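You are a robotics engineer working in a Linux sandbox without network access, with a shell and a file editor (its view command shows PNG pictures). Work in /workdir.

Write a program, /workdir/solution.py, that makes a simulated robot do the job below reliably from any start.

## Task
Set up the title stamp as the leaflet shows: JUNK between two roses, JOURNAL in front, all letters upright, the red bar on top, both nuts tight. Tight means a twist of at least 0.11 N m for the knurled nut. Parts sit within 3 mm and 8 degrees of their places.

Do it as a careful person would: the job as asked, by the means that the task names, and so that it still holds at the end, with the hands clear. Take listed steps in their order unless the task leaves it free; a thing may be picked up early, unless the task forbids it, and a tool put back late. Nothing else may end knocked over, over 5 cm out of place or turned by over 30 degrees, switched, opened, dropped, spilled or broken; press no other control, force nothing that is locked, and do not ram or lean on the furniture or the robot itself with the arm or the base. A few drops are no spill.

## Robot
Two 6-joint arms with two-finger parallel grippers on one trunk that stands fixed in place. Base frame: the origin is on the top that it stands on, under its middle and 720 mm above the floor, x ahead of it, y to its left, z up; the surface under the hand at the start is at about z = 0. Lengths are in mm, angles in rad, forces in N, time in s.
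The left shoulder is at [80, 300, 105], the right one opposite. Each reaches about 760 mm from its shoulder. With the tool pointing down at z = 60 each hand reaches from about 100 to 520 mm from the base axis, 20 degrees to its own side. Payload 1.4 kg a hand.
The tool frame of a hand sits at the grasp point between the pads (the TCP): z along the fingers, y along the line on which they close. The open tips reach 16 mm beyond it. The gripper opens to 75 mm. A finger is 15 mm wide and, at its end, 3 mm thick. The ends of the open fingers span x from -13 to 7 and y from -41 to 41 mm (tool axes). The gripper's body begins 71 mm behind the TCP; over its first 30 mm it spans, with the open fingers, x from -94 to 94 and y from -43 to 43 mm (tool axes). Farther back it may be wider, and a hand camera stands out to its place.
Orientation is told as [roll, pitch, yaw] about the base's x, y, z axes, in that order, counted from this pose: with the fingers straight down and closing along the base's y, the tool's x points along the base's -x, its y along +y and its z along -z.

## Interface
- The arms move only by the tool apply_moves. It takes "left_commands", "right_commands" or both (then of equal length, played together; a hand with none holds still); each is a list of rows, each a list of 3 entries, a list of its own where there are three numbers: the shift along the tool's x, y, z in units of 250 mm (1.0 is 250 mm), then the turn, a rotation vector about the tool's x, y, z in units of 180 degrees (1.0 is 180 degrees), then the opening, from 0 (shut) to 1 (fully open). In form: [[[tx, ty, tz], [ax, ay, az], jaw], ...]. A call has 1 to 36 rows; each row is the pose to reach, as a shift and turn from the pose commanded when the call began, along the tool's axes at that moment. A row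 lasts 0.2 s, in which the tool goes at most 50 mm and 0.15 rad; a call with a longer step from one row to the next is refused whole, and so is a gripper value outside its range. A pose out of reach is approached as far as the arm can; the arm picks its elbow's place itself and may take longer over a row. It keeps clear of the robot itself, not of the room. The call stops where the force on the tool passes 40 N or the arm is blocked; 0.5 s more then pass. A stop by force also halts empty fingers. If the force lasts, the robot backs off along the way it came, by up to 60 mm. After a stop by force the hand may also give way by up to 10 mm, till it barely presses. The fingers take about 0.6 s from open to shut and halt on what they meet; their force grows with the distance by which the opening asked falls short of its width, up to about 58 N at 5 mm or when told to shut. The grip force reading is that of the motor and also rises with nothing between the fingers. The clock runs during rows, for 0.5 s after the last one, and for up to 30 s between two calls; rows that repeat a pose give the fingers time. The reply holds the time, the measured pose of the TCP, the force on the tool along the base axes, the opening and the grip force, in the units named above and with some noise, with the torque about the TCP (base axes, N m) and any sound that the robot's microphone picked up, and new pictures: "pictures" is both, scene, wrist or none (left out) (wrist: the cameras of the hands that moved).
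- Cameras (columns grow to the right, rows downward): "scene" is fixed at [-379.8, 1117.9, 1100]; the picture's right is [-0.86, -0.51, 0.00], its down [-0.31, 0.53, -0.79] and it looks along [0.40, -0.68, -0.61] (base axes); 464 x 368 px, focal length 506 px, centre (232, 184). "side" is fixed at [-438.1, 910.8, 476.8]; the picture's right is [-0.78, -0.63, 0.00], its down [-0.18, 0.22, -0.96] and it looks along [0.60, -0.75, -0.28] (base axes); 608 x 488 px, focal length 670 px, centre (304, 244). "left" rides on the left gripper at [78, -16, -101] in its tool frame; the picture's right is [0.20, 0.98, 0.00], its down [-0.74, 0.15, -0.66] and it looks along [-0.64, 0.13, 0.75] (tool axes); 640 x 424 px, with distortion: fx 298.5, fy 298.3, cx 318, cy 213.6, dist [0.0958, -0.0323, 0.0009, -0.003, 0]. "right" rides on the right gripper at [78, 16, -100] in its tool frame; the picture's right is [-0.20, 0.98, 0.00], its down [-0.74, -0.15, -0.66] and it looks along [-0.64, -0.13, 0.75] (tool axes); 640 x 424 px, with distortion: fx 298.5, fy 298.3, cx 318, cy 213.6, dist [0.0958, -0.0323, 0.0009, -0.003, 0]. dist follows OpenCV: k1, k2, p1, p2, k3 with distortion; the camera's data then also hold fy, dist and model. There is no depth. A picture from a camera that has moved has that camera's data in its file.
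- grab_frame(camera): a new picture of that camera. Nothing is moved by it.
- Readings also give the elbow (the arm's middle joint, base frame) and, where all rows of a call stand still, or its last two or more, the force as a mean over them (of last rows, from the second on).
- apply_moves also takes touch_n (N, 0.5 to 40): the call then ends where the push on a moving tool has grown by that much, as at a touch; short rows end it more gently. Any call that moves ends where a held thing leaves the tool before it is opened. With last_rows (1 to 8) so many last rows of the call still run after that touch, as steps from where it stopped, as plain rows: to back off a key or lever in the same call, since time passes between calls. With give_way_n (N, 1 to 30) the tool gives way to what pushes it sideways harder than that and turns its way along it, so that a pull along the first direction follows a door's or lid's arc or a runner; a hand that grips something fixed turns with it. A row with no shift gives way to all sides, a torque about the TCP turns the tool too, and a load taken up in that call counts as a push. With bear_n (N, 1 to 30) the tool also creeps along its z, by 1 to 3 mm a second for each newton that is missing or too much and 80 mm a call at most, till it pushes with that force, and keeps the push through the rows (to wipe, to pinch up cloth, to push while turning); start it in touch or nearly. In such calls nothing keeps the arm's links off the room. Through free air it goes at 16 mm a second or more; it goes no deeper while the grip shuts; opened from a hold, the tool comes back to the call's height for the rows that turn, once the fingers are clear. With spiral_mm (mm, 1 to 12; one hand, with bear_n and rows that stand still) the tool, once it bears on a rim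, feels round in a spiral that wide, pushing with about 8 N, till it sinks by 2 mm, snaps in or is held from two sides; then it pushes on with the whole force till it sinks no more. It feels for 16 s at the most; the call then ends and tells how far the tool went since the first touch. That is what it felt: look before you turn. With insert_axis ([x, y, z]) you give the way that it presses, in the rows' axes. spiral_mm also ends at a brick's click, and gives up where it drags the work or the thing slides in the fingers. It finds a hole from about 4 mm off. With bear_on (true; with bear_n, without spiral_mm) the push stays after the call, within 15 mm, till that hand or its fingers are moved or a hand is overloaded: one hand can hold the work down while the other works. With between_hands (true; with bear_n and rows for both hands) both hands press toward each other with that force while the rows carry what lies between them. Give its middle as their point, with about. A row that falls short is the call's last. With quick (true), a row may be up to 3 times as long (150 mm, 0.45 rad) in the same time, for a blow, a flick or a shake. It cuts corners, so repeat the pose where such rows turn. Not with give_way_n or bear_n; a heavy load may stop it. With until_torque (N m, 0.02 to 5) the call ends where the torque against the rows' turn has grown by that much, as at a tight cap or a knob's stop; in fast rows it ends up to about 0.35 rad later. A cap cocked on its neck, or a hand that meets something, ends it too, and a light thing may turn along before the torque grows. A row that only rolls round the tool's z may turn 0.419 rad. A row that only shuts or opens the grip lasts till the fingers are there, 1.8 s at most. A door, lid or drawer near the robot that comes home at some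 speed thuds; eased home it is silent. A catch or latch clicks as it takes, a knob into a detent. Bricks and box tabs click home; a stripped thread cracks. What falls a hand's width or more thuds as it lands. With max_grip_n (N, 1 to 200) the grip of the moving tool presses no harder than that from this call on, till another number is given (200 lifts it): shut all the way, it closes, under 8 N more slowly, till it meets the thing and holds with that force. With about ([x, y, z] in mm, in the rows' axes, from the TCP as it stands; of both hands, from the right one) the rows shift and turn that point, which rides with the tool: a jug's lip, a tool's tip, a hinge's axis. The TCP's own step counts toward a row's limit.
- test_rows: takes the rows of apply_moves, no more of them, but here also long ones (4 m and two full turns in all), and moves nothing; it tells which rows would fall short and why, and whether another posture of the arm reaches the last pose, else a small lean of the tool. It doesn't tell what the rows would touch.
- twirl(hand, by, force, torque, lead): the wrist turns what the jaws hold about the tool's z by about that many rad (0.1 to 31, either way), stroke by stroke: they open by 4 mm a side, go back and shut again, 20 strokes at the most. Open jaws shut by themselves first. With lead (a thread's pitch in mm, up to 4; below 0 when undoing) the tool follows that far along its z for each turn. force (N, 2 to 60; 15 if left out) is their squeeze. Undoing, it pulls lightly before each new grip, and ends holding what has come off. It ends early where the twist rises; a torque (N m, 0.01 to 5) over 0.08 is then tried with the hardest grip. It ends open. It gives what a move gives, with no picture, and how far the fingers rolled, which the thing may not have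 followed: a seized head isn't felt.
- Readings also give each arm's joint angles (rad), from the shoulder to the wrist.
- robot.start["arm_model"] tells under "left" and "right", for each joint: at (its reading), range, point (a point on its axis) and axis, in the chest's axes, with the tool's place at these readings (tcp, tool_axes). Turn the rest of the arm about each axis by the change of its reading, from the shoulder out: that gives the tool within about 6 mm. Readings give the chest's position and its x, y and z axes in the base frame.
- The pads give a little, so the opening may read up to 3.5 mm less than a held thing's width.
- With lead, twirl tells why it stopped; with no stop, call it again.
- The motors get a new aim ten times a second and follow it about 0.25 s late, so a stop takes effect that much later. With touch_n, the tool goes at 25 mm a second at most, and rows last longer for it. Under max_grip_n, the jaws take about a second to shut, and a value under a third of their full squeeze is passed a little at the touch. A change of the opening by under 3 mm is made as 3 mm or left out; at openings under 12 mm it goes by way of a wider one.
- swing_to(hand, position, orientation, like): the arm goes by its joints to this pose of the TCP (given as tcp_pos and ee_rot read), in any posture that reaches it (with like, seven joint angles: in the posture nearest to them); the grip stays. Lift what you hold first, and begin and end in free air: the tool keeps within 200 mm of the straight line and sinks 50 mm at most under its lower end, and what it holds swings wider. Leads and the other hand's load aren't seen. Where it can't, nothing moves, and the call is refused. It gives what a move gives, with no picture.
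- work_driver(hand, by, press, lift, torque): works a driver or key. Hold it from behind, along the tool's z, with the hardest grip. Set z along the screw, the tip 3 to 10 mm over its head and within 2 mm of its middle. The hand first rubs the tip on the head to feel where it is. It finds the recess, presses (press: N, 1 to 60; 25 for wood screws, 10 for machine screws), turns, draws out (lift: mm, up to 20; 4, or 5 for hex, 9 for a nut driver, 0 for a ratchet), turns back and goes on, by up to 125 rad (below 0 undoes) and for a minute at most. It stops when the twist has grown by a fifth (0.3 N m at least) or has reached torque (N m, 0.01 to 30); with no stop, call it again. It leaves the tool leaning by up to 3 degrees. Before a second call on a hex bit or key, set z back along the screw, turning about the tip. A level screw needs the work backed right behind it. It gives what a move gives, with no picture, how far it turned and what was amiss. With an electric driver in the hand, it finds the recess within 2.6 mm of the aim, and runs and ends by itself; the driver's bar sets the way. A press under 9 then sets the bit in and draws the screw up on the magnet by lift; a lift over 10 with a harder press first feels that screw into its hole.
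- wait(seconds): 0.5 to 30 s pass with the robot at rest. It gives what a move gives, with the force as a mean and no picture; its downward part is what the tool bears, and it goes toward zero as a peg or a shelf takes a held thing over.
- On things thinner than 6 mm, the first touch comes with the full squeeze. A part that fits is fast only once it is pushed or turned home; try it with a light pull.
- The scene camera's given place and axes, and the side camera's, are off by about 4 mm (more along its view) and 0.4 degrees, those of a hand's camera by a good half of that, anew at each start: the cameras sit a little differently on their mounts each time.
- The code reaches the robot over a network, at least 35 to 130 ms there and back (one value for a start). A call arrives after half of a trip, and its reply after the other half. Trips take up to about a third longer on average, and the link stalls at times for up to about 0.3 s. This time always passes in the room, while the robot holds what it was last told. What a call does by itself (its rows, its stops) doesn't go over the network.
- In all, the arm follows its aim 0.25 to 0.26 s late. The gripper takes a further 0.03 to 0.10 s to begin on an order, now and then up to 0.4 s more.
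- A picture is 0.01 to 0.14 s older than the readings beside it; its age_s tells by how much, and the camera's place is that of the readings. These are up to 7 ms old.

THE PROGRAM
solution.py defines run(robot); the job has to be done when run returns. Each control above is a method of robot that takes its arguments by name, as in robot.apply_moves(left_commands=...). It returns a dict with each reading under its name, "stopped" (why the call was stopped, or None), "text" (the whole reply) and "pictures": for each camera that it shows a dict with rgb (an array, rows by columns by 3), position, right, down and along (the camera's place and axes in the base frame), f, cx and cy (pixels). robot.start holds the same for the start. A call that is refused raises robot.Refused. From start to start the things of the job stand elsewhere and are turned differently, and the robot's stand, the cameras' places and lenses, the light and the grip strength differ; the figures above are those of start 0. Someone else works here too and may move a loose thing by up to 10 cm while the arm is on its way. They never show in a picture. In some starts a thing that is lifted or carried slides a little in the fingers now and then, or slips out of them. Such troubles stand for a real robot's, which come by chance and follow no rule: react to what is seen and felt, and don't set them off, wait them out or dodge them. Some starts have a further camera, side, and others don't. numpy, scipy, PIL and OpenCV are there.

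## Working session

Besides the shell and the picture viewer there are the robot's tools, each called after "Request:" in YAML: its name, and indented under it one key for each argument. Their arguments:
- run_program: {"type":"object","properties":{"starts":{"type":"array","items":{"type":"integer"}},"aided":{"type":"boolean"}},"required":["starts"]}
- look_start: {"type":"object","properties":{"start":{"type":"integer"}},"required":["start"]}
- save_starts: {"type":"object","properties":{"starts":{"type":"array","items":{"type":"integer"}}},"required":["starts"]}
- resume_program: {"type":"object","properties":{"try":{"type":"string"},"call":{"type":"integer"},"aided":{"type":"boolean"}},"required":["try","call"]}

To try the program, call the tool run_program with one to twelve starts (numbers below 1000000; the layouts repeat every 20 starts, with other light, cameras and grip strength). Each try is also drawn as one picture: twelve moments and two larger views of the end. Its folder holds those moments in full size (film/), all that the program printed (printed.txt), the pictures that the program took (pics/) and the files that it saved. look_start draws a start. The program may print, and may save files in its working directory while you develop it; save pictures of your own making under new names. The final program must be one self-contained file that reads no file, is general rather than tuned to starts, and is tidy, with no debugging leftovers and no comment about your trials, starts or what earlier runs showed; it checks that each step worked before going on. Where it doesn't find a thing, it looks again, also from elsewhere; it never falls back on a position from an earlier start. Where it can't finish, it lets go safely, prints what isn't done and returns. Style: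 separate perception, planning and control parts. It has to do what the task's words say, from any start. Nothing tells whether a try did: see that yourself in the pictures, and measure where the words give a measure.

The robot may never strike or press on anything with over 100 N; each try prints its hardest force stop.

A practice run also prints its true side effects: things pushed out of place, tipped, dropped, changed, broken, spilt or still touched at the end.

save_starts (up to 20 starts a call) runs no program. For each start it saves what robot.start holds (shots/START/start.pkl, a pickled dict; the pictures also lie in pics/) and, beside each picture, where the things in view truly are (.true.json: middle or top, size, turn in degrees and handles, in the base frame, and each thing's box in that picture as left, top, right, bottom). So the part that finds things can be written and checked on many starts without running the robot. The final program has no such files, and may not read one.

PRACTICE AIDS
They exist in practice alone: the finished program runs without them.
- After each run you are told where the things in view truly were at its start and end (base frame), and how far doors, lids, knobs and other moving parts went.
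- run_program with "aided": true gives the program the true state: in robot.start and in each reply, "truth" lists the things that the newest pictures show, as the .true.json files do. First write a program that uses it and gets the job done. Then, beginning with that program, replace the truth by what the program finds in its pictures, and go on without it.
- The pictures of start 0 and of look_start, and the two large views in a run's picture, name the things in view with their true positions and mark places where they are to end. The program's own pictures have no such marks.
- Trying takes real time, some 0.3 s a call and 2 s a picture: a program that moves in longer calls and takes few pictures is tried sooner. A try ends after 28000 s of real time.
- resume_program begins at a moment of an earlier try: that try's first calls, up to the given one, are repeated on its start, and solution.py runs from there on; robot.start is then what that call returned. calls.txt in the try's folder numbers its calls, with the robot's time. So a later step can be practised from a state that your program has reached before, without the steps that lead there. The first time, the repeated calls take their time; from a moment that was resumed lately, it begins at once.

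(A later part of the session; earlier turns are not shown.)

```bash
cd /workdir && cut -c1-220 runs/008_start0/dbg.txt && cat /tmp/exp3.py
```

```text
#1 t=2 l apply PIC(nofit) p=[269.4  108.98 150.16] yaw=-17.5 tilt=[-0.08 -0.08] lag=[-0.54 -0.74 -0.12] F=[-1.8, 2.2, -1.6] w=0.0  
#2 t=4 l apply PIC p=[ 17.47 235.56 138.04] yaw=0.7 tilt=[-0.01 -0.15] lag=[-1.96 -1.09  2.31] F=[2.2, -0.1, 1.3] w=0.0  
#3 t=6 l apply PIC p=[ 78.36 132.29 109.57] yaw=-0.4 tilt=[-0.05 -0.06] lag=[-1.24  1.46 -0.67] F=[-3.8, 1.0, -1.7] w=0.0  
#4 t=8 l apply PIC p=[81.52 10.05 98.63] yaw=-0.1 tilt=[-0.1  0. ] lag=[ 2.01 -0.45 -1.1 ] F=[2.0, -1.6, 0.4] w=0.0  
#5 t=9 l apply PIC p=[109.77  -1.78  71.7 ] yaw=0.0 tilt=[-0.02  0.12] lag=[ 0.1  -0.53 -0.26] F=[-5.5, 3.5, -0.6] w=38.0  
bar 0.875 119 [110.26   0.08  18.77  -0.05   0.17  -0.09]
#6 t=11 l apply PIC p=[110.75   0.49  43.83] yaw=0.3 tilt=[0.23 0.37] lag=[ 0.14  0.06 -2.49] F=[1.9, -2.4, -0.1] w=38.0  
#7 t=12 l apply PIC p=[110.06   1.2   45.96] yaw=0.2 tilt=[0.02 0.  ] lag=[-0.97  0.16 -3.21] F=[3.8, -1.8, 0.1] w=38.0  
#8 t=13 l apply PIC p=[111.86   0.79  49.19] yaw=-0.2 tilt=[-0.29 -0.69] lag=[ 1.03  0.36 -0.51] F=[4.6, -4.5, 3.9] w=22.0  
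   held 0.84 112 grip [ 1.99 -0.16 30.44] holes [110.2   82.48  13.83 110.24 -81.52  13.64]
   truth [(array([110.,   1.,  31.]), -90.0, 0)]
#9 t=16 l apply PIC p=[  2.61   1.17 108.55] yaw=-0.5 tilt=[-0.14 -0.32] lag=[ 1.72 -0.16 -1.22] F=[1.5, -2.2, 0.7] w=22.0  
   held 0.80 106 grip [ 1.97 -0.37 30.35] holes [  1.28  82.77  73.76   0.29 -81.22  72.63]
   truth [(array([ 1.,  1., 91.]), -90.0, 0)]
#10 t=17 l apply PIC p=[  1.15   0.97 102.36] yaw=-0.1 tilt=[-0.32 -0.82] lag=[ 1.2   0.26 -0.69] F=[2.0, -1.4, 0.1] w=22.0  
   held 0.82 109 grip [ 1.97 -0.39 30.38] holes [ -0.51  82.43  67.29  -0.22 -81.56  66.62]
   truth [(array([-1.,  1., 84.]), -90.0, 0)]
#11 t=18 l apply PIC p=[  1.54   0.56 102.07] yaw=-0.1 tilt=[-0.43 -0.93] lag=[ 0.52 -0.21 -0.82] F=[1.5, -1.3, -0.2] w=22.0  
   held 0.84 112 grip [ 1.99 -0.43 30.35] holes [ -0.1   81.92  66.9    0.23 -82.08  66.48]
   truth [(array([ 0.,  0., 84.]), -90.0, 1)]
#12 t=19 l apply PIC p=[ 1.6   0.31 84.69] yaw=-0.1 tilt=[-0.74 -0.88] lag=[1.38 0.13 1.08] F=[-0.1, 0.2, 0.6] w=22.0  
   held 0.83 96 grip [ 1.96 -0.44 30.45] holes [ -0.02  81.46  48.94   0.26 -82.54  49.52]
   truth [(array([ 0.,  0., 67.]), -90.0, 1)]
#13 t=20 l apply PIC p=[ 1.14  0.35 84.4 ] yaw=-0.1 tilt=[-0.79 -0.7 ] lag=[0.98 0.23 0.78] F=[0.0, -0.3, 0.5] w=34.0  
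   truth [(array([ 0.,  0., 65.]), -90.0, 0)]
#14 t=22 l apply PIC p=[  1.29   0.78 106.99] yaw=-0.0 tilt=[-0.68 -0.61] lag=[ 0.47  0.45 -2.23] F=[-1.8, 0.0, -1.7] w=34.0  
   truth [(array([ 0.,  0., 65.]), -90.0, 0)]
#15 t=24 l apply PIC p=[105.59 156.27  48.65] yaw=0.5 tilt=[-0.25 -0.51] lag=[-0.02 -0.32  0.49] F=[0.8, 0.5, 0.3] w=40.0  
nut 0.8 44 [104.36 155.62  17.29]
#16 t=26 l apply PIC p=[103.83 154.9   24.55] yaw=-0.0 tilt=[-0.07 -0.08] lag=[-0.76 -0.55  0.29] F=[-0.1, -0.3, 0.2] w=40.0  
#17 t=27 l apply PIC p=[104.89 154.77  23.76] yaw=-0.3 tilt=[0.05 0.41] lag=[-0.29 -1.05 -0.45] F=[-2.1, 1.1, -0.9] w=40.0  
#18 t=28 l apply PIC p=[105.02 154.98  23.56] yaw=-0.5 tilt=[0.07 0.32] lag=[ 0.01 -0.65 -0.45] F=[1.0, 0.2, 0.6] w=23.0  
   held 0.63 33 grip [0.83 0.15 6.35] nut [104.15 155.15  17.21] 1.7275084221912507
   truth [(array([105., 155.,  12.]), -91.0, 0), (array([ 105., -156.,   12.]), -90.0, 0)]
#19 t=31 l apply PIC p=[ 0.09 81.55 94.28] yaw=-0.6 tilt=[0.31 0.47] lag=[-0.47 -1.37 -0.82] F=[2.2, -1.0, -0.4] w=23.0  
   held 0.60 31 grip [1.09 0.04 6.15] nut [-1.05 81.64 88.14] 1.3029820686903948
   truth [(array([ 0., 81., 82.]), -91.0, 0), (array([ 105., -156.,   12.]), -90.0, 0)]
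#20 t=32 l apply PIC p=[-0.2  82.05 83.97] yaw=0.2 tilt=[-0.02  0.01] lag=[-1.21 -1.06 -0.55] F=[1.8, -1.5, 1.1] w=23.0  
   held 0.60 31 grip [ 1.26 -0.03  5.82] nut [-1.46 82.01 78.14] 1.6074687657841966
   truth [(array([ 0., 82., 72.]), -90.0, 1), (array([ 105., -156.,   12.]), -90.0, 0)]
#21 t=33 l apply PIC p=[ 1.91 82.27 84.27] yaw=0.5 tilt=[-0.13 -0.15] lag=[-0.65 -0.61  0.19] F=[-1.5, 1.3, -0.4] w=23.0  
   held 0.62 32 grip [1.34 0.   5.71] nut [ 0.58 82.25 78.56] 2.047379562887859
   truth [(array([ 2., 82., 72.]), -90.0, 1), (array([ 105., -156.,   12.]), -90.0, 0)]
#22 t=34 l apply PIC p=[ 2.51 81.95 83.74] yaw=0.4 tilt=[-0.12 -0.17] lag=[-0.09 -1.03  0.64] F=[0.0, -0.2, 0.0] w=23.0  
   held 0.62 32 grip [ 1.42 -0.    5.63] nut [ 1.11 81.92 78.1 ] 2.1429510801995426
   truth [(array([ 3., 82., 72.]), -90.0, 1), (array([ 105., -156.,   12.]), -90.0, 0)]
#23 t=35 l apply PIC p=[ 1.84 82.74 82.6 ] yaw=0.0 tilt=[-0.04 -0.03] lag=[ 0.1  -0.49  0.23] F=[-0.2, 0.0, -1.1] w=23.0  
   held 0.60 31 grip [ 1.42 -0.08  5.6 ] nut [ 0.42 82.66 77.  ] 2.140567064113084
   truth [(array([ 2., 83., 71.]), -90.0, 1), (array([ 105., -156.,   12.]), -90.0, 0)]
#24 t=36 l apply PIC p=[ 1.84 82.73 82.61] yaw=0.0 tilt=[-0.05 -0.03] lag=[ 0.51  0.16 -0.28] F=[-0.1, -0.1, 0.3] w=23.0  
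   held 0.60 31 grip [ 1.34 -0.07  5.67] nut [ 0.51 82.66 76.94] 2.2640047216651205
   truth [(array([ 2., 83., 71.]), -90.0, 1), (array([ 105., -156.,   12.]), -90.0, 0)]
#25 t=37 l apply PIC p=[ 2.2  81.99 83.27] yaw=-0.0 tilt=[-0.12 -0.16] lag=[ 1.1  -0.59 -0.24] F=[-0.9, 1.2, -1.4] w=23.0  
   held 0.65 34 grip [ 1.59 -0.07  5.37] nut [ 0.63 81.91 77.89] 2.281008152721901
   truth [(array([ 2., 82., 71.]), -90.0, 1), (array([ 105., -156.,   12.]), -90.0, 0)]
#26 t=38 l apply PIC p=[ 1.24 81.86 83.28] yaw=-0.2 tilt=[0.   0.01] lag=[ 0.62 -0.69  0.24] F=[-1.9, 2.2, -1.9] w=23.0  
   held 0.63 33 grip [ 1.63 -0.06  5.3 ] nut [-0.39 81.81 77.98] 2.1781376286664282
   truth [(array([ 1., 82., 71.]), -91.0, 1), (array([ 105., -156.,   12.]), -90.0, 0)]
#27 t=39 l apply PIC p=[ 1.25 81.85 82.08] yaw=-0.2 tilt=[-0.04 -0.05] lag=[ 0.49 -0.78  7.92] F=[-2.1, 1.9, -1.0] w=23.0 stopped in row 2 (left hand): the force on the tool changed by as much as was asked; the commanded
   held 0.73 38 grip [ 1.39 -0.03  5.49] nut [-0.14 81.82 76.59] 2.4570763877593866
   truth [(array([ 1., 82., 70.]), -91.0, 0), (array([ 105., -156.,   12.]), -90.0, 0)]
#28 t=80 l twirl     p=[ 0.12 85.18 78.27] yaw=40.2 tilt=[1.62 0.09] lag=[-2.5  5.1 -4.2] F=[1.2, -0.7, 1.0] w=16.1 the grip shut on nothing {'fingers rolled': 2.443, 'strokes': 2}
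: [[1.0, 0.0, 0.0], [0.0, 1.0, 0.0], [0.0, 0.0, 1.0]]
fingers rolled: 2.443
strokes: 2
stopped: the grip shut on nothing
#29 t=81 l apply PIC p=[-1.65 86.87 78.45] yaw=40.2 tilt=[1.44 0.12] lag=[0. 0. 0.] F=[2.0, -0.2, 0.8] w=16.1  
   truth [(array([-10.,  84.,  65.]), 49.0, 87), (array([ 105., -156.,   12.]), -90.0, 0)]
#30 t=90 l twirl     p=[-0.99 86.23 78.28] yaw=40.2 tilt=[1.48 0.09] lag=[ 0.   0.  -0.1] F=[0.3, -1.5, 0.7] w=16.1 the jaws are shut, and hold nothing {'fingers rolled': 0.0, 'strokes': 0}
: [[1.0, 0.0, 0.0], [0.0, 1.0, 0.0], [0.0, 0.0, 1.0]]
fingers rolled: 0.0
strokes: 0
stopped: the jaws are shut, and hold nothing
#31 t=91 l apply PIC p=[-1.7  86.87 78.45] yaw=40.2 tilt=[1.4 0.1] lag=[0. 0. 0.] F=[1.4, -0.1, 0.2] w=16.1  
   truth [(array([-10.,  84.,  65.]), 49.0, 87), (array([ 105., -156.,   12.]), -90.0, 0)]
#32 t=100 l twirl     p=[-0.99 86.2  78.27] yaw=40.2 tilt=[1.45 0.09] lag=[0. 0. 0.] F=[0.4, 0.7, 0.7] w=16.1 the jaws are shut, and hold nothing {'fingers rolled': 0.0, 'strokes': 0}
: [[1.0, 0.0, 0.0], [0.0, 1.0, 0.0], [0.0, 0.0, 1.0]]
fingers rolled: 0.0
strokes: 0
stopped: the jaws are shut, and hold nothing
#33 t=101 l apply PIC p=[-1.73 86.87 78.45] yaw=40.2 tilt=[1.38 0.07] lag=[0. 0. 0.] F=[1.2, -0.8, -0.8] w=16.1  
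   truth [(array([-10.,  84.,  65.]), 49.0, 87), (array([ 105., -156.,   12.]), -90.0, 0)]
#34 t=103 l apply PIC p=[ -4.    87.2  108.57] yaw=40.2 tilt=[1.57 0.47] lag=[-1.42  0.45 -0.17] F=[0.9, -1.1, -0.4] w=16.4  
   truth [(array([-52.,  63.,  16.]), 3.0, 153), (array([ 105., -156.,   12.]), -90.0, 0)]
def tr(a, name):
    T = [t for t in a.reply.get('truth', []) if name in t['name']]
    dbg('   truth', [(np.array(t['centre']) - O, t['yaw'], t['tilt']) for t in T])
def run(robot):
    global O
    O = np.array([t for t in robot.start['truth'] if t['name'] == 'letter k stamp'][0]['centre']) - [35, -295, 27]
    scene = Scene(); a = Arm(robot, 'left', scene); a.calibrate()
    a.move(tool_pose(270, 110, 150, -0.3), opening=0, look=True); a.lock()
    a.move(tool_pose(20, 236, 135), look=True); scene.note_labels(find_labels(a.view))
    a.move(tool_pose(80, 130, 110), look=True); nut = find_nuts(a.view, FIXED_BOXES)[0]
    a.move(tool_pose(80, 10, 100), look=True); bar = find_bar(a.view, FIXED_BOXES); scene.things += [bar, nut]
    def grasp(): return level_pose(*carry(bar.pose, (0, 0, 29)), wrapped(yaw_of(bar.pose), np.pi)) @ tool_pose(0, 0, -1)
    a.move(raised(grasp(), 25), opening=38, look=True)
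    f = fit_lying(a.view, bar, spread(1.5, (1, 3, .7)), FIXED_BOXES); bar.pose = f.pose; dbg('bar', f.support, f.count, _fmt(twist_to(np.eye(4), bar.pose)))
    a.move(grasp(), fine=True, look=True, touch_n=10)
    a.move(grasp(), fine=True, look=True)
    a.move(opening=0, look=True, max_grip_n=30)
    a.load, a.grip = bar, inverse(a.tool) @ bar.pose
    def held():
        f = fit_held(a.view, a.tool, bar, spread(1.0, 1.5), FIXED_BOXES); a.grip = inverse(a.tool) @ f.pose; bar.pose = f.pose
        dbg('   held %.2f %d' % (f.support, f.count), 'grip', a.grip[:3, 3], 'holes', carry(bar.pose, [(0, 82, -5), (0, -82, -5)]).ravel()); tr(a, 'bar')
    held()
    yaw = np.round(yaw_of(bar.pose) / np.pi) * np.pi
    def goal(z): return level_pose(0, 0, z + 5, yaw) @ inverse(a.grip)
    a.move(pose((-15, 0, 30)) @ a.tool, pose((60, 0, 0)) @ goal(75), goal(75), look=True); held()
    for i in range(8):
        a.move(goal(66.5), fine=True, look=True); held()
        e = carry(bar.pose, [(0, 82, -5), (0, -82, -5)]); e[:, 1] = np.abs(e[:, 1]) - 82
        if np.abs(e[:, :2]).max() < 0.5: break
    a.move(goal(47), fine=True, look=True, touch_n=8); held()
    if bar.pose[2, 3] > 58:
        a.move(look=True, hold=10, bear_n=5, spiral_mm=3); dbg(a.reply['text'][-400:]); held()
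        if bar.pose[2, 3] > 58: return
    a.load = None
    a.move(opening=34, look=True); tr(a, 'bar')
    a.move(raised(a.tool, 25), look=True); tr(a, 'bar')
    # nut
    def g2(): return level_pose(*nut.pose[:3, 3]) @ tool_pose(0, 0, 7.5)
    a.move(raised(g2(), 85), raised(g2(), 22), opening=40, look=True)
    f = fit_lying(a.view, nut, spread((2, 2, .1), .1), FIXED_BOXES); nut.pose = f.pose; dbg('nut', f.support, f.count, nut.pose[:3, 3])
    a.move(g2(), fine=True, look=True, touch_n=10)
    a.move(g2(), fine=True, look=True)
    a.move(opening=0, look=True, max_grip_n=25)
    a.load, a.grip = nut, inverse(a.tool) @ nut.pose
    def held2():
        f = fit_held(a.view, a.tool, nut, spread((1, .5, 1), (.5, 2, .1)), FIXED_BOXES); a.grip = inverse(a.tool) @ f.pose; nut.pose = f.pose
        dbg('   held %.2f %d' % (f.support, f.count), 'grip', a.grip[:3, 3], 'nut', nut.pose[:3, 3], np.degrees(tilt_of(nut.pose))); tr(a, 'nut')
    held2()
    def goal2(z): return level_pose(0, 82, z + 11) @ pose(-a.grip[:3, 3] * (-1, 1, -1)) @ tool_pose(0, 0, 0)
    a.move(raised(a.tool, 75), goal2(78), look=True); held2()
    for i in range(8):
        a.move(goal2(66.5), fine=True, look=True); held2()
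        if np.abs(nut.pose[:2, 3] - (0, 82)).max() < 0.4: break
    a.move(goal2(58), fine=True, look=True, touch_n=5); held2()
    for by in (6.3, 6.3, 31):
        a.call('twirl', hand='left', by=by, lead=1.5, force=15, torque=0.16); dbg(a.reply['text'][-500:].split('chest axes')[-1]); a.command = a.reading(); a.opening = a.width()
        a.look(); tr(a, 'nut')
    a.load = None
    a.move(raised(a.tool, 30), look=True); tr(a, 'nut')
```

```bash
cd /workdir && wc -l src/*.py && cat src/a_head.py src/b_geom.py src/p_arm.py src/m_scene.py dev/dbg.py dev/build.sh
```

```text
   44 src/a_head.py
  139 src/b_geom.py
  215 src/c_edges.py
  186 src/d_kit.py
   21 src/e_hand.py
  142 src/f_labels.py
  175 src/g_things.py
   29 src/m_scene.py
  148 src/p_arm.py
 1099 total
"""Sets up the title stamp: thirteen stamps, the pressure bar and two knurled nuts.

The motors' readings are too rough for this work, so every wrist picture is fitted to a drawing
of the kit. That gives the hand's true pose in the kit frame, whose origin lies under the
holder's middle, with x away from the robot, y along the rows to the left and z up.
Lengths are in mm, angles in rad, and poses are 4 x 4 matrices.
"""
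import copy
import itertools

import cv2
import numpy as np
from scipy import ndimage
from scipy.spatial.transform import Rotation

# ======================================================================================
# The kit and the hand
# ======================================================================================

MAT_Z = 6.0
MAT_X, MAT_Y = (-95.0, 165.0), (-390.0, 390.0)
GRID_X, GRID_Y = np.arange(-84.9, 160, 20), np.arange(-379.9, 381, 20)
HOLDER_HALF, HOLDER_Z = (38.0, 95.0), 22.0
POCKET_HALF, PITCH, ROW_X = 8.4, 19.0, 21.0
STUD_Y, SHOULDER_R, SHOULDER_Z, THREAD_R, STUD_Z = 82.0, 6.5, 48.0, 3.0, 64.0
RACK_HALF, RACK_Z = (14.0, 90.0), 15.0
RACKS = [(x, y) for x in (-25.0, 35.0) for y in (220.0, -220.0)]
SLOTS = [(x, y + step) for x, y in RACKS for step in (-75, -25, 25, 75)]
STAMP_HALF, STAMP_LENGTH = 7.0, 42.0
LABEL_Z = MAT_Z + STAMP_LENGTH
BAR_HALF, BAR_THICK, BAR_HOLE_R, BAR_RESTING_Z = (17.0, 95.0), 5.0, 3.4, 19.0
KNOB_R, NECK_R, KNOB_Z = 11.0, 7.0, (14.0, 29.0)        # heights above the bar's top
NUT_R, NUT_HOLE_R, NUT_HEIGHT, KNURL_HEIGHT = 12.0, 2.75, 11.0, 8.0

BACK_ROW, FRONT_ROW = "*JUNK*", "JOURNAL"      # from the left; * is a rose
POCKETS = [(glyph, x, ((len(row) - 1) / 2 - i) * PITCH)
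           for row, x in ((BACK_ROW, ROW_X), (FRONT_ROW, -ROW_X)) for i, glyph in enumerate(row)]

SIDES = {"left": 1, "right": -1}
FULL_OPENING = 75.0
# A finger in the tool frame: its side toward the camera, and at each z its far side and thickness.
FINGER_NEAR = 6.5
FINGER = [(16.0, -5.0, 3.0), (10.0, -10.0, 4.0), (-12.0, -30.0, 7.8), (-48.0, -63.0, 23.0), (-62.0, -75.0, 30.0)]

# ======================================================================================
# Geometry
# ======================================================================================

TOOL_DOWN = np.diag([-1.0, 1.0, -1.0])


def rotation(vector):
    return cv2.Rodrigues(np.array(vector, float))[0]


def turn_of(matrix):
    return Rotation.from_matrix(matrix[:3, :3]).as_rotvec()


def pose(place=(0, 0, 0), axes=None):
    result = np.eye(4)
    result[:3, 3] = place
    if axes is not None:
        result[:3, :3] = axes
    return result


def turned(vector):
    return pose(axes=rotation(vector))


def level_pose(x, y, z, yaw=0.0):
    return pose((x, y, z), rotation((0, 0, yaw)))


def inverse(matrix):
    return pose(-matrix[:3, 3] @ matrix[:3, :3], matrix[:3, :3].T)


def carry(matrix, points):
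    return np.asarray(points, float) @ matrix[:3, :3].T + matrix[:3, 3]


def nudged(matrix, twist):
    """The pose shifted by twist[:3] and turned about its own origin by twist[3:] (outer axes)."""
    return pose(matrix[:3, 3] + twist[:3], rotation(twist[3:]) @ matrix[:3, :3])


def twist_to(start, goal):
    return np.r_[goal[:3, 3] - start[:3, 3], turn_of(goal[:3, :3] @ start[:3, :3].T)]


def yaw_of(matrix):
    return np.arctan2(matrix[1, 0] - matrix[0, 1], matrix[0, 0] + matrix[1, 1])


def tilt_of(matrix):
    return np.arccos(min(1.0, abs(matrix[2, 2])))


def wrapped(angle, period=2 * np.pi):
    return (angle + period / 2) % period - period / 2


def spread(shift, turn_degrees):
    """Covariance of a twist from its standard deviations."""
    return np.diag(np.r_[np.ones(3) * shift, np.radians(np.ones(3) * turn_degrees)] ** 2)


class Box:
    """A solid block: the pose of its middle and its half sizes."""

    def __init__(self, middle, half):
        self.middle, self.half = middle, np.array(half, float)

    @classmethod
    def standing(cls, x, y, half, top, bottom=0.0):
        return cls(pose((x, y, (top + bottom) / 2)), (*half, (top - bottom) / 2))

    def hides(self, eye, points):
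        """Which of the points lie behind the block as seen from the eye."""
        local = inverse(self.middle)
        start = carry(local, eye)
        rays = carry(local, points) - start + 1e-9
        one, other = (-self.half - start) / rays, (self.half - start) / rays
        enter, leave = np.minimum(one, other).max(-1), np.maximum(one, other).min(-1)
        return (enter < leave) & (leave > 0) & ((1 - enter) * np.linalg.norm(rays, axis=-1) > 1.0)

    def distance(self, points):
        """How far the points lie outside the block; negative inside."""
        beyond = np.abs(carry(inverse(self.middle), points)) - self.half
        return np.linalg.norm(np.maximum(beyond, 0), axis=-1) + np.minimum(beyond.max(-1), 0)


class Kinematics:
    """Forward and inverse kinematics of one arm, from the model that the robot gives."""

    def __init__(self, start, side):
        model = start["arm_model"][side]
        self.joints = [i for i, axis in enumerate(model["axis"]) if np.linalg.norm(axis) > 0.5]
        chest = pose(start["chest position"], np.transpose(start["chest axes"]))
        self.rest = np.array(model["at"])[self.joints]
        self.limits = np.array(model["range"])[self.joints]
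        self.points = carry(chest, np.array(model["point"])[self.joints])
        axes = np.array(model["axis"])[self.joints] @ chest[:3, :3].T
        self.axes = axes / np.linalg.norm(axes, axis=1, keepdims=True)
        tool_axes = Rotation.from_matrix(np.transpose(model["tool_axes"])).as_matrix()
        self.tool = chest @ pose(model["tcp"], tool_axes)

    def chain(self, angles):
        """The tool's pose, and each joint's axis and a point on it."""
        link, axes, points = np.eye(4), [], []
        for axis, point, angle in zip(self.axes, self.points, angles - self.rest):
            axes.append(link[:3, :3] @ axis)
            points.append(carry(link, point))
            turn = rotation(axis * angle)
            link = link @ pose(point - turn @ point, turn)
        return link @ self.tool, np.array(axes), np.array(points)

    def forward(self, angles):
        return self.chain(angles)[0]

    def solve(self, goal):
        """Joint angles for a pose, whatever their limits; None if the arm is too short."""
        bearing = np.arctan2(*(goal[:2, 3] - self.points[0, :2])[::-1])
        angles = self.rest.copy()
        angles[0] = bearing * self.axes[0, 2]
        angles[5] = wrapped(yaw_of(goal[:3, :3] @ TOOL_DOWN) - bearing) * np.sign(self.axes[5, 2])
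        weight = np.array([1, 1, 1, 200, 200, 200.0])
        for _ in range(25):
            tool, axes, points = self.chain(angles)
            error = twist_to(tool, goal) * weight
            if np.linalg.norm(error) < 0.02:
                return angles
            jacobian = np.c_[np.cross(axes, tool[:3, 3] - points), axes].T * weight[:, None]
            step = np.linalg.solve(jacobian.T @ jacobian + np.eye(6), jacobian.T @ error)
            angles = angles + step * min(1.0, 0.4 / np.abs(step).max())
        return None

    def margin(self, angles):
        return min((angles - self.limits[:, 0]).min(), (self.limits[:, 1] - angles).min())


# ======================================================================================
# Control: one arm
# ======================================================================================

def tool_pose(x, y, z, yaw=0.0, lean=0.0):
    """The hand pointing down, its camera looking along `yaw`, with the fingertips leant that way."""
    return pose((x, y, z), rotation((0, 0, yaw)) @ rotation((0, -lean, 0)) @ TOOL_DOWN)


def raised(place, height):
    return pose((0, 0, height)) @ place


class Arm:
    """Moves one hand to true poses in the kit frame, and keeps track of it by its camera."""
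    ROW_SHIFT, ROW_TURN, ROWS = 42.0, 0.13, 22

    def __init__(self, robot, side, scene):
        self.robot, self.side, self.scene = robot, side, scene
        self.kinematics = Kinematics(robot.start, side)
        self.tracker, self.locked = Tracker(self.kinematics, np.eye(4)), False
        self.reply, self.opening = robot.start, FULL_OPENING
        self.command = self.reading()
        self.view = View(robot.start["pictures"][side], side, robot.start)
        self.nominal = self.mount = inverse(self.command) @ self.view.read
        self.tool, self.lag = self.command, np.zeros(6)
        self.load, self.grip = None, None       # what the hand holds, and its pose in the tool frame

    def reading(self):
        axes = Rotation.from_euler("xyz", self.reply[self.side + "_ee_rot"]).as_matrix() @ TOOL_DOWN
        return pose(self.reply[self.side + "_tcp_pos"], axes)

    def width(self):
        return self.reply[self.side + "_width"]

    def base(self):
        """Where the arm stands, in the kit frame."""
        return carry(inverse(self.tracker.kit), self.kinematics.points[0])

    def bearing(self, point):
        return np.arctan2(*(np.asarray(point)[:2] - self.base()[:2])[::-1])

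    def margin(self, tool):
        return self.tracker.readings_for(tool @ self.mount, self.nominal)[1]

    def _command_for(self, tool):
        angles, _ = self.tracker.readings_for(tool @ self.mount, self.nominal)
        if angles is None:
            return self.command @ inverse(self.tool) @ tool
        return self.kinematics.forward(angles)

    def _between(self, start, goal, step):
        """Poses along the straight way; the hand turns the way round that its wrist allows."""
        def split(tool):
            upright = tool[:3, :3] @ TOOL_DOWN
            bearing = self.bearing(tool[:3, 3])
            yaw = bearing + wrapped(yaw_of(upright) - bearing)
            return np.r_[tool[:3, 3], yaw, turn_of(rotation((0, 0, -yaw)) @ upright)]

        first, change = split(start), split(goal) - split(start)
        count = int(max(np.linalg.norm(change[:3]) / step, np.linalg.norm(change[3:]) / self.ROW_TURN)) + 1
        stages = [first + change * i / count for i in range(1, count + 1)]
        return [pose(s[:3], rotation((0, 0, s[3])) @ rotation(s[4:]) @ TOOL_DOWN) for s in stages]

    def move(self, *waypoints, opening=None, look=False, fine=False, step=ROW_SHIFT, hold=1, **options):
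        """Goes through the waypoints; returns why it was stopped, or None.

        A fine move counts from where the hand was last seen, which cancels the joints' lag.
        """
        if opening is not None:
            self.opening = opening
        lag = twist_to(self._command_for(self.tool), self.command) if fine else np.zeros(6)
        commands, start = [], self.tool
        for goal in waypoints:
            commands += [nudged(self._command_for(tool), lag) for tool in self._between(start, goal, step)]
            commands += commands[-1:] * hold
            start = goal
        commands = commands or [self.command] * hold
        while commands:
            rows = self._rows(commands)
            self.call("apply_moves", look and not commands, **{self.side + "_commands": rows}, **options)
            if self.reply["stopped"] or "out of reach" in self.reply["text"]:
                self.command = self.reading()
                if look and commands:
                    self.look()
                return self.reply["stopped"] or "out of reach"
        return None

    def _rows(self, commands):
        """Takes the first commands off the list, as the rows of one call."""
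        origin, rows = inverse(self.command), []
        while commands and len(rows) < self.ROWS:
            twist = twist_to(self.command, commands[0])
            excess = max(np.linalg.norm(twist[:3]) / 48, np.linalg.norm(twist[3:]) / 0.145)
            self.command = commands.pop(0) if excess <= 1 else nudged(self.command, twist / excess)
            relative = origin @ self.command
            rows.append([(relative[:3, 3] / 250).tolist(), (turn_of(relative) / np.pi).tolist(),
                         float(self.opening / FULL_OPENING)])
            if np.linalg.norm(rows[-1][1]) > 0.9:
                break
        return rows

    def call(self, control, look=False, **arguments):
        """Runs one of the robot's controls and takes in its reply."""
        if control == "apply_moves":
            arguments["pictures"] = "wrist" if look else "none"
        self.reply = getattr(self.robot, control)(**arguments)
        if look:
            self._take_in(self.reply)
        else:
            angles = np.array(self.reply[self.side + "_joint angles"])[self.kinematics.joints]
            self.tool = self.tracker.camera(self.reading() @ self.nominal, angles) @ inverse(self.mount)

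    def look(self):
        self.move(look=True)

    def _take_in(self, reply):
        self.view = View(reply["pictures"][self.side], self.side, reply)
        self.view.mask_hand(self.mount)
        if self.locked:
            if self.load:
                angles = self.view.angles[self.kinematics.joints]
                self.load.pose = self.tracker.camera(self.view.read, angles) @ inverse(self.mount) @ self.grip
            locate(self.view, self.tracker, self.scene.boxes())
        self.tool = self.view.camera @ inverse(self.mount)
        if self.load:
            self.load.pose = self.tool @ self.grip

    def calibrate(self):
        """Finds the camera's true place on the hand from the last picture of the open fingers."""
        offset = measure_mount(self.view, self.nominal)
        self.view.mask_hand(self.mount)
        if offset is not None:
            self.mount = self.nominal @ nudged(np.eye(4), offset)
            self.tool = self.view.camera @ inverse(self.mount)
        return offset is not None

    def lock(self):
        """Finds the kit in the last picture."""
        tracker = lock_on(self.view, self.kinematics)
        if tracker:
            self.tracker, self.locked = tracker, True
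        else:
            self.view.camera = self.view.read
        self.tool = self.view.camera @ inverse(self.mount)
        return self.locked


# ======================================================================================
# What is known of the loose things
# ======================================================================================

class Scene:
    """The loose things where they were last seen."""

    def __init__(self):
        self.things = []

    def all_of(self, kind):
        return [thing for thing in self.things if isinstance(thing, kind)]

    def near(self, kind, point, radius):
        found = [t for t in self.all_of(kind) if np.linalg.norm(t.pose[:2, 3] - np.asarray(point)[:2]) < radius]
        return found[0] if found else None

    def boxes(self, but=None):
        return [box for thing in self.things if thing is not but for box in thing.boxes()]

    def note_labels(self, labels):
        for label in labels:
            stamp = self.near(Stamp, label.pose[:3, 3], 10)
            if stamp is None:
                self.things.append(Stamp(label.glyph, label.pose))
            else:
                stamp.glyph, stamp.pose = label.glyph, label.pose




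# ---- development only ----
import pickle as _pickle, traceback as _tb
LOG = []
_F = open("dbg.txt", "w") if __name__ != "__main__" else None
np.set_printoptions(suppress=True, linewidth=200, precision=2)
def dbg(*a):
    print(*a, file=_F, flush=True)
def _fmt(t): return np.r_[t[:3], np.degrees(t[3:])]
class _Spy:
    def __init__(s, robot): s.robot = robot; s.start = robot.start; s.Refused = robot.Refused
    def __getattr__(s, name):
        def f(**kw):
            r = getattr(s.robot, name)(**kw)
            e = dict(n=len(LOG) + 1, name=name, kw=kw, r={k: v for k, v in r.items() if k != 'pictures'})
            e['r']['pictures'] = {k: {**p, 'rgb': cv2.imencode('.png', p['rgb'])[1]} for k, p in r.get('pictures', {}).items()}
            LOG.append(e)
            return r
        return f
_call = Arm.call
def _logged_call(self, control, look=False, **kw):
    _call(self, control, look, **kw)
    e = LOG[-1]; r = self.reply; s = self.side
    import copy
    e.update(side=s, tool=self.tool, command=self.command, camera=self.view.camera if look else None, mount=self.mount, grip=self.grip,
             load=str(self.load) if self.load else None, things=[copy.copy(t).__dict__ | {'cls': type(t).__name__} for t in self.scene.things])
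    up = self.tool[:3, :3] @ TOOL_DOWN; yaw = yaw_of(up)
    extra = {k: v for k, v in r.items() if not k.startswith(('left_', 'right_', 'chest')) and 'joints allow' not in k and k not in ('stopped', 'text', 'time', 'pictures', 'truth')}
    dbg(f"#{e['n']} t={r['time']:.0f} {s[0]} {control[:5]} {'PIC' if look else '   '}{'' if not look or self.view.fitted else '(nofit)'} p={self.tool[:3,3]} yaw={np.degrees(yaw):.1f} tilt={np.degrees(turn_of(rotation((0,0,-yaw))@up))[:2]} "
        f"lag={twist_to(self.command, self.reading())[:3]} F={r[s+'_wrist_force']} w={r[s+'_width']} {r['stopped'] or ''} {extra or ''}")
Arm.call = _logged_call
_run = run
def run(robot):
    try:
        _run(_Spy(robot))
    except Exception:
        dbg(_tb.format_exc()); print(_tb.format_exc()[-600:])
    finally:
        _pickle.dump(dict(start=robot.start, log=LOG), open('log.pkl', 'wb'))
#!/bin/bash
# usage: build.sh [final] [extra file]
cd /workdir
if [ "$1" = final ]; then cat src/[a-z]_*.py > solution.py; else cat src/[a-y]_*.py ${1:-src/z_run.py} dev/dbg.py > solution.py; fi
python3 -c "import ast;ast.parse(open('solution.py').read())" && wc -l solution.py
```

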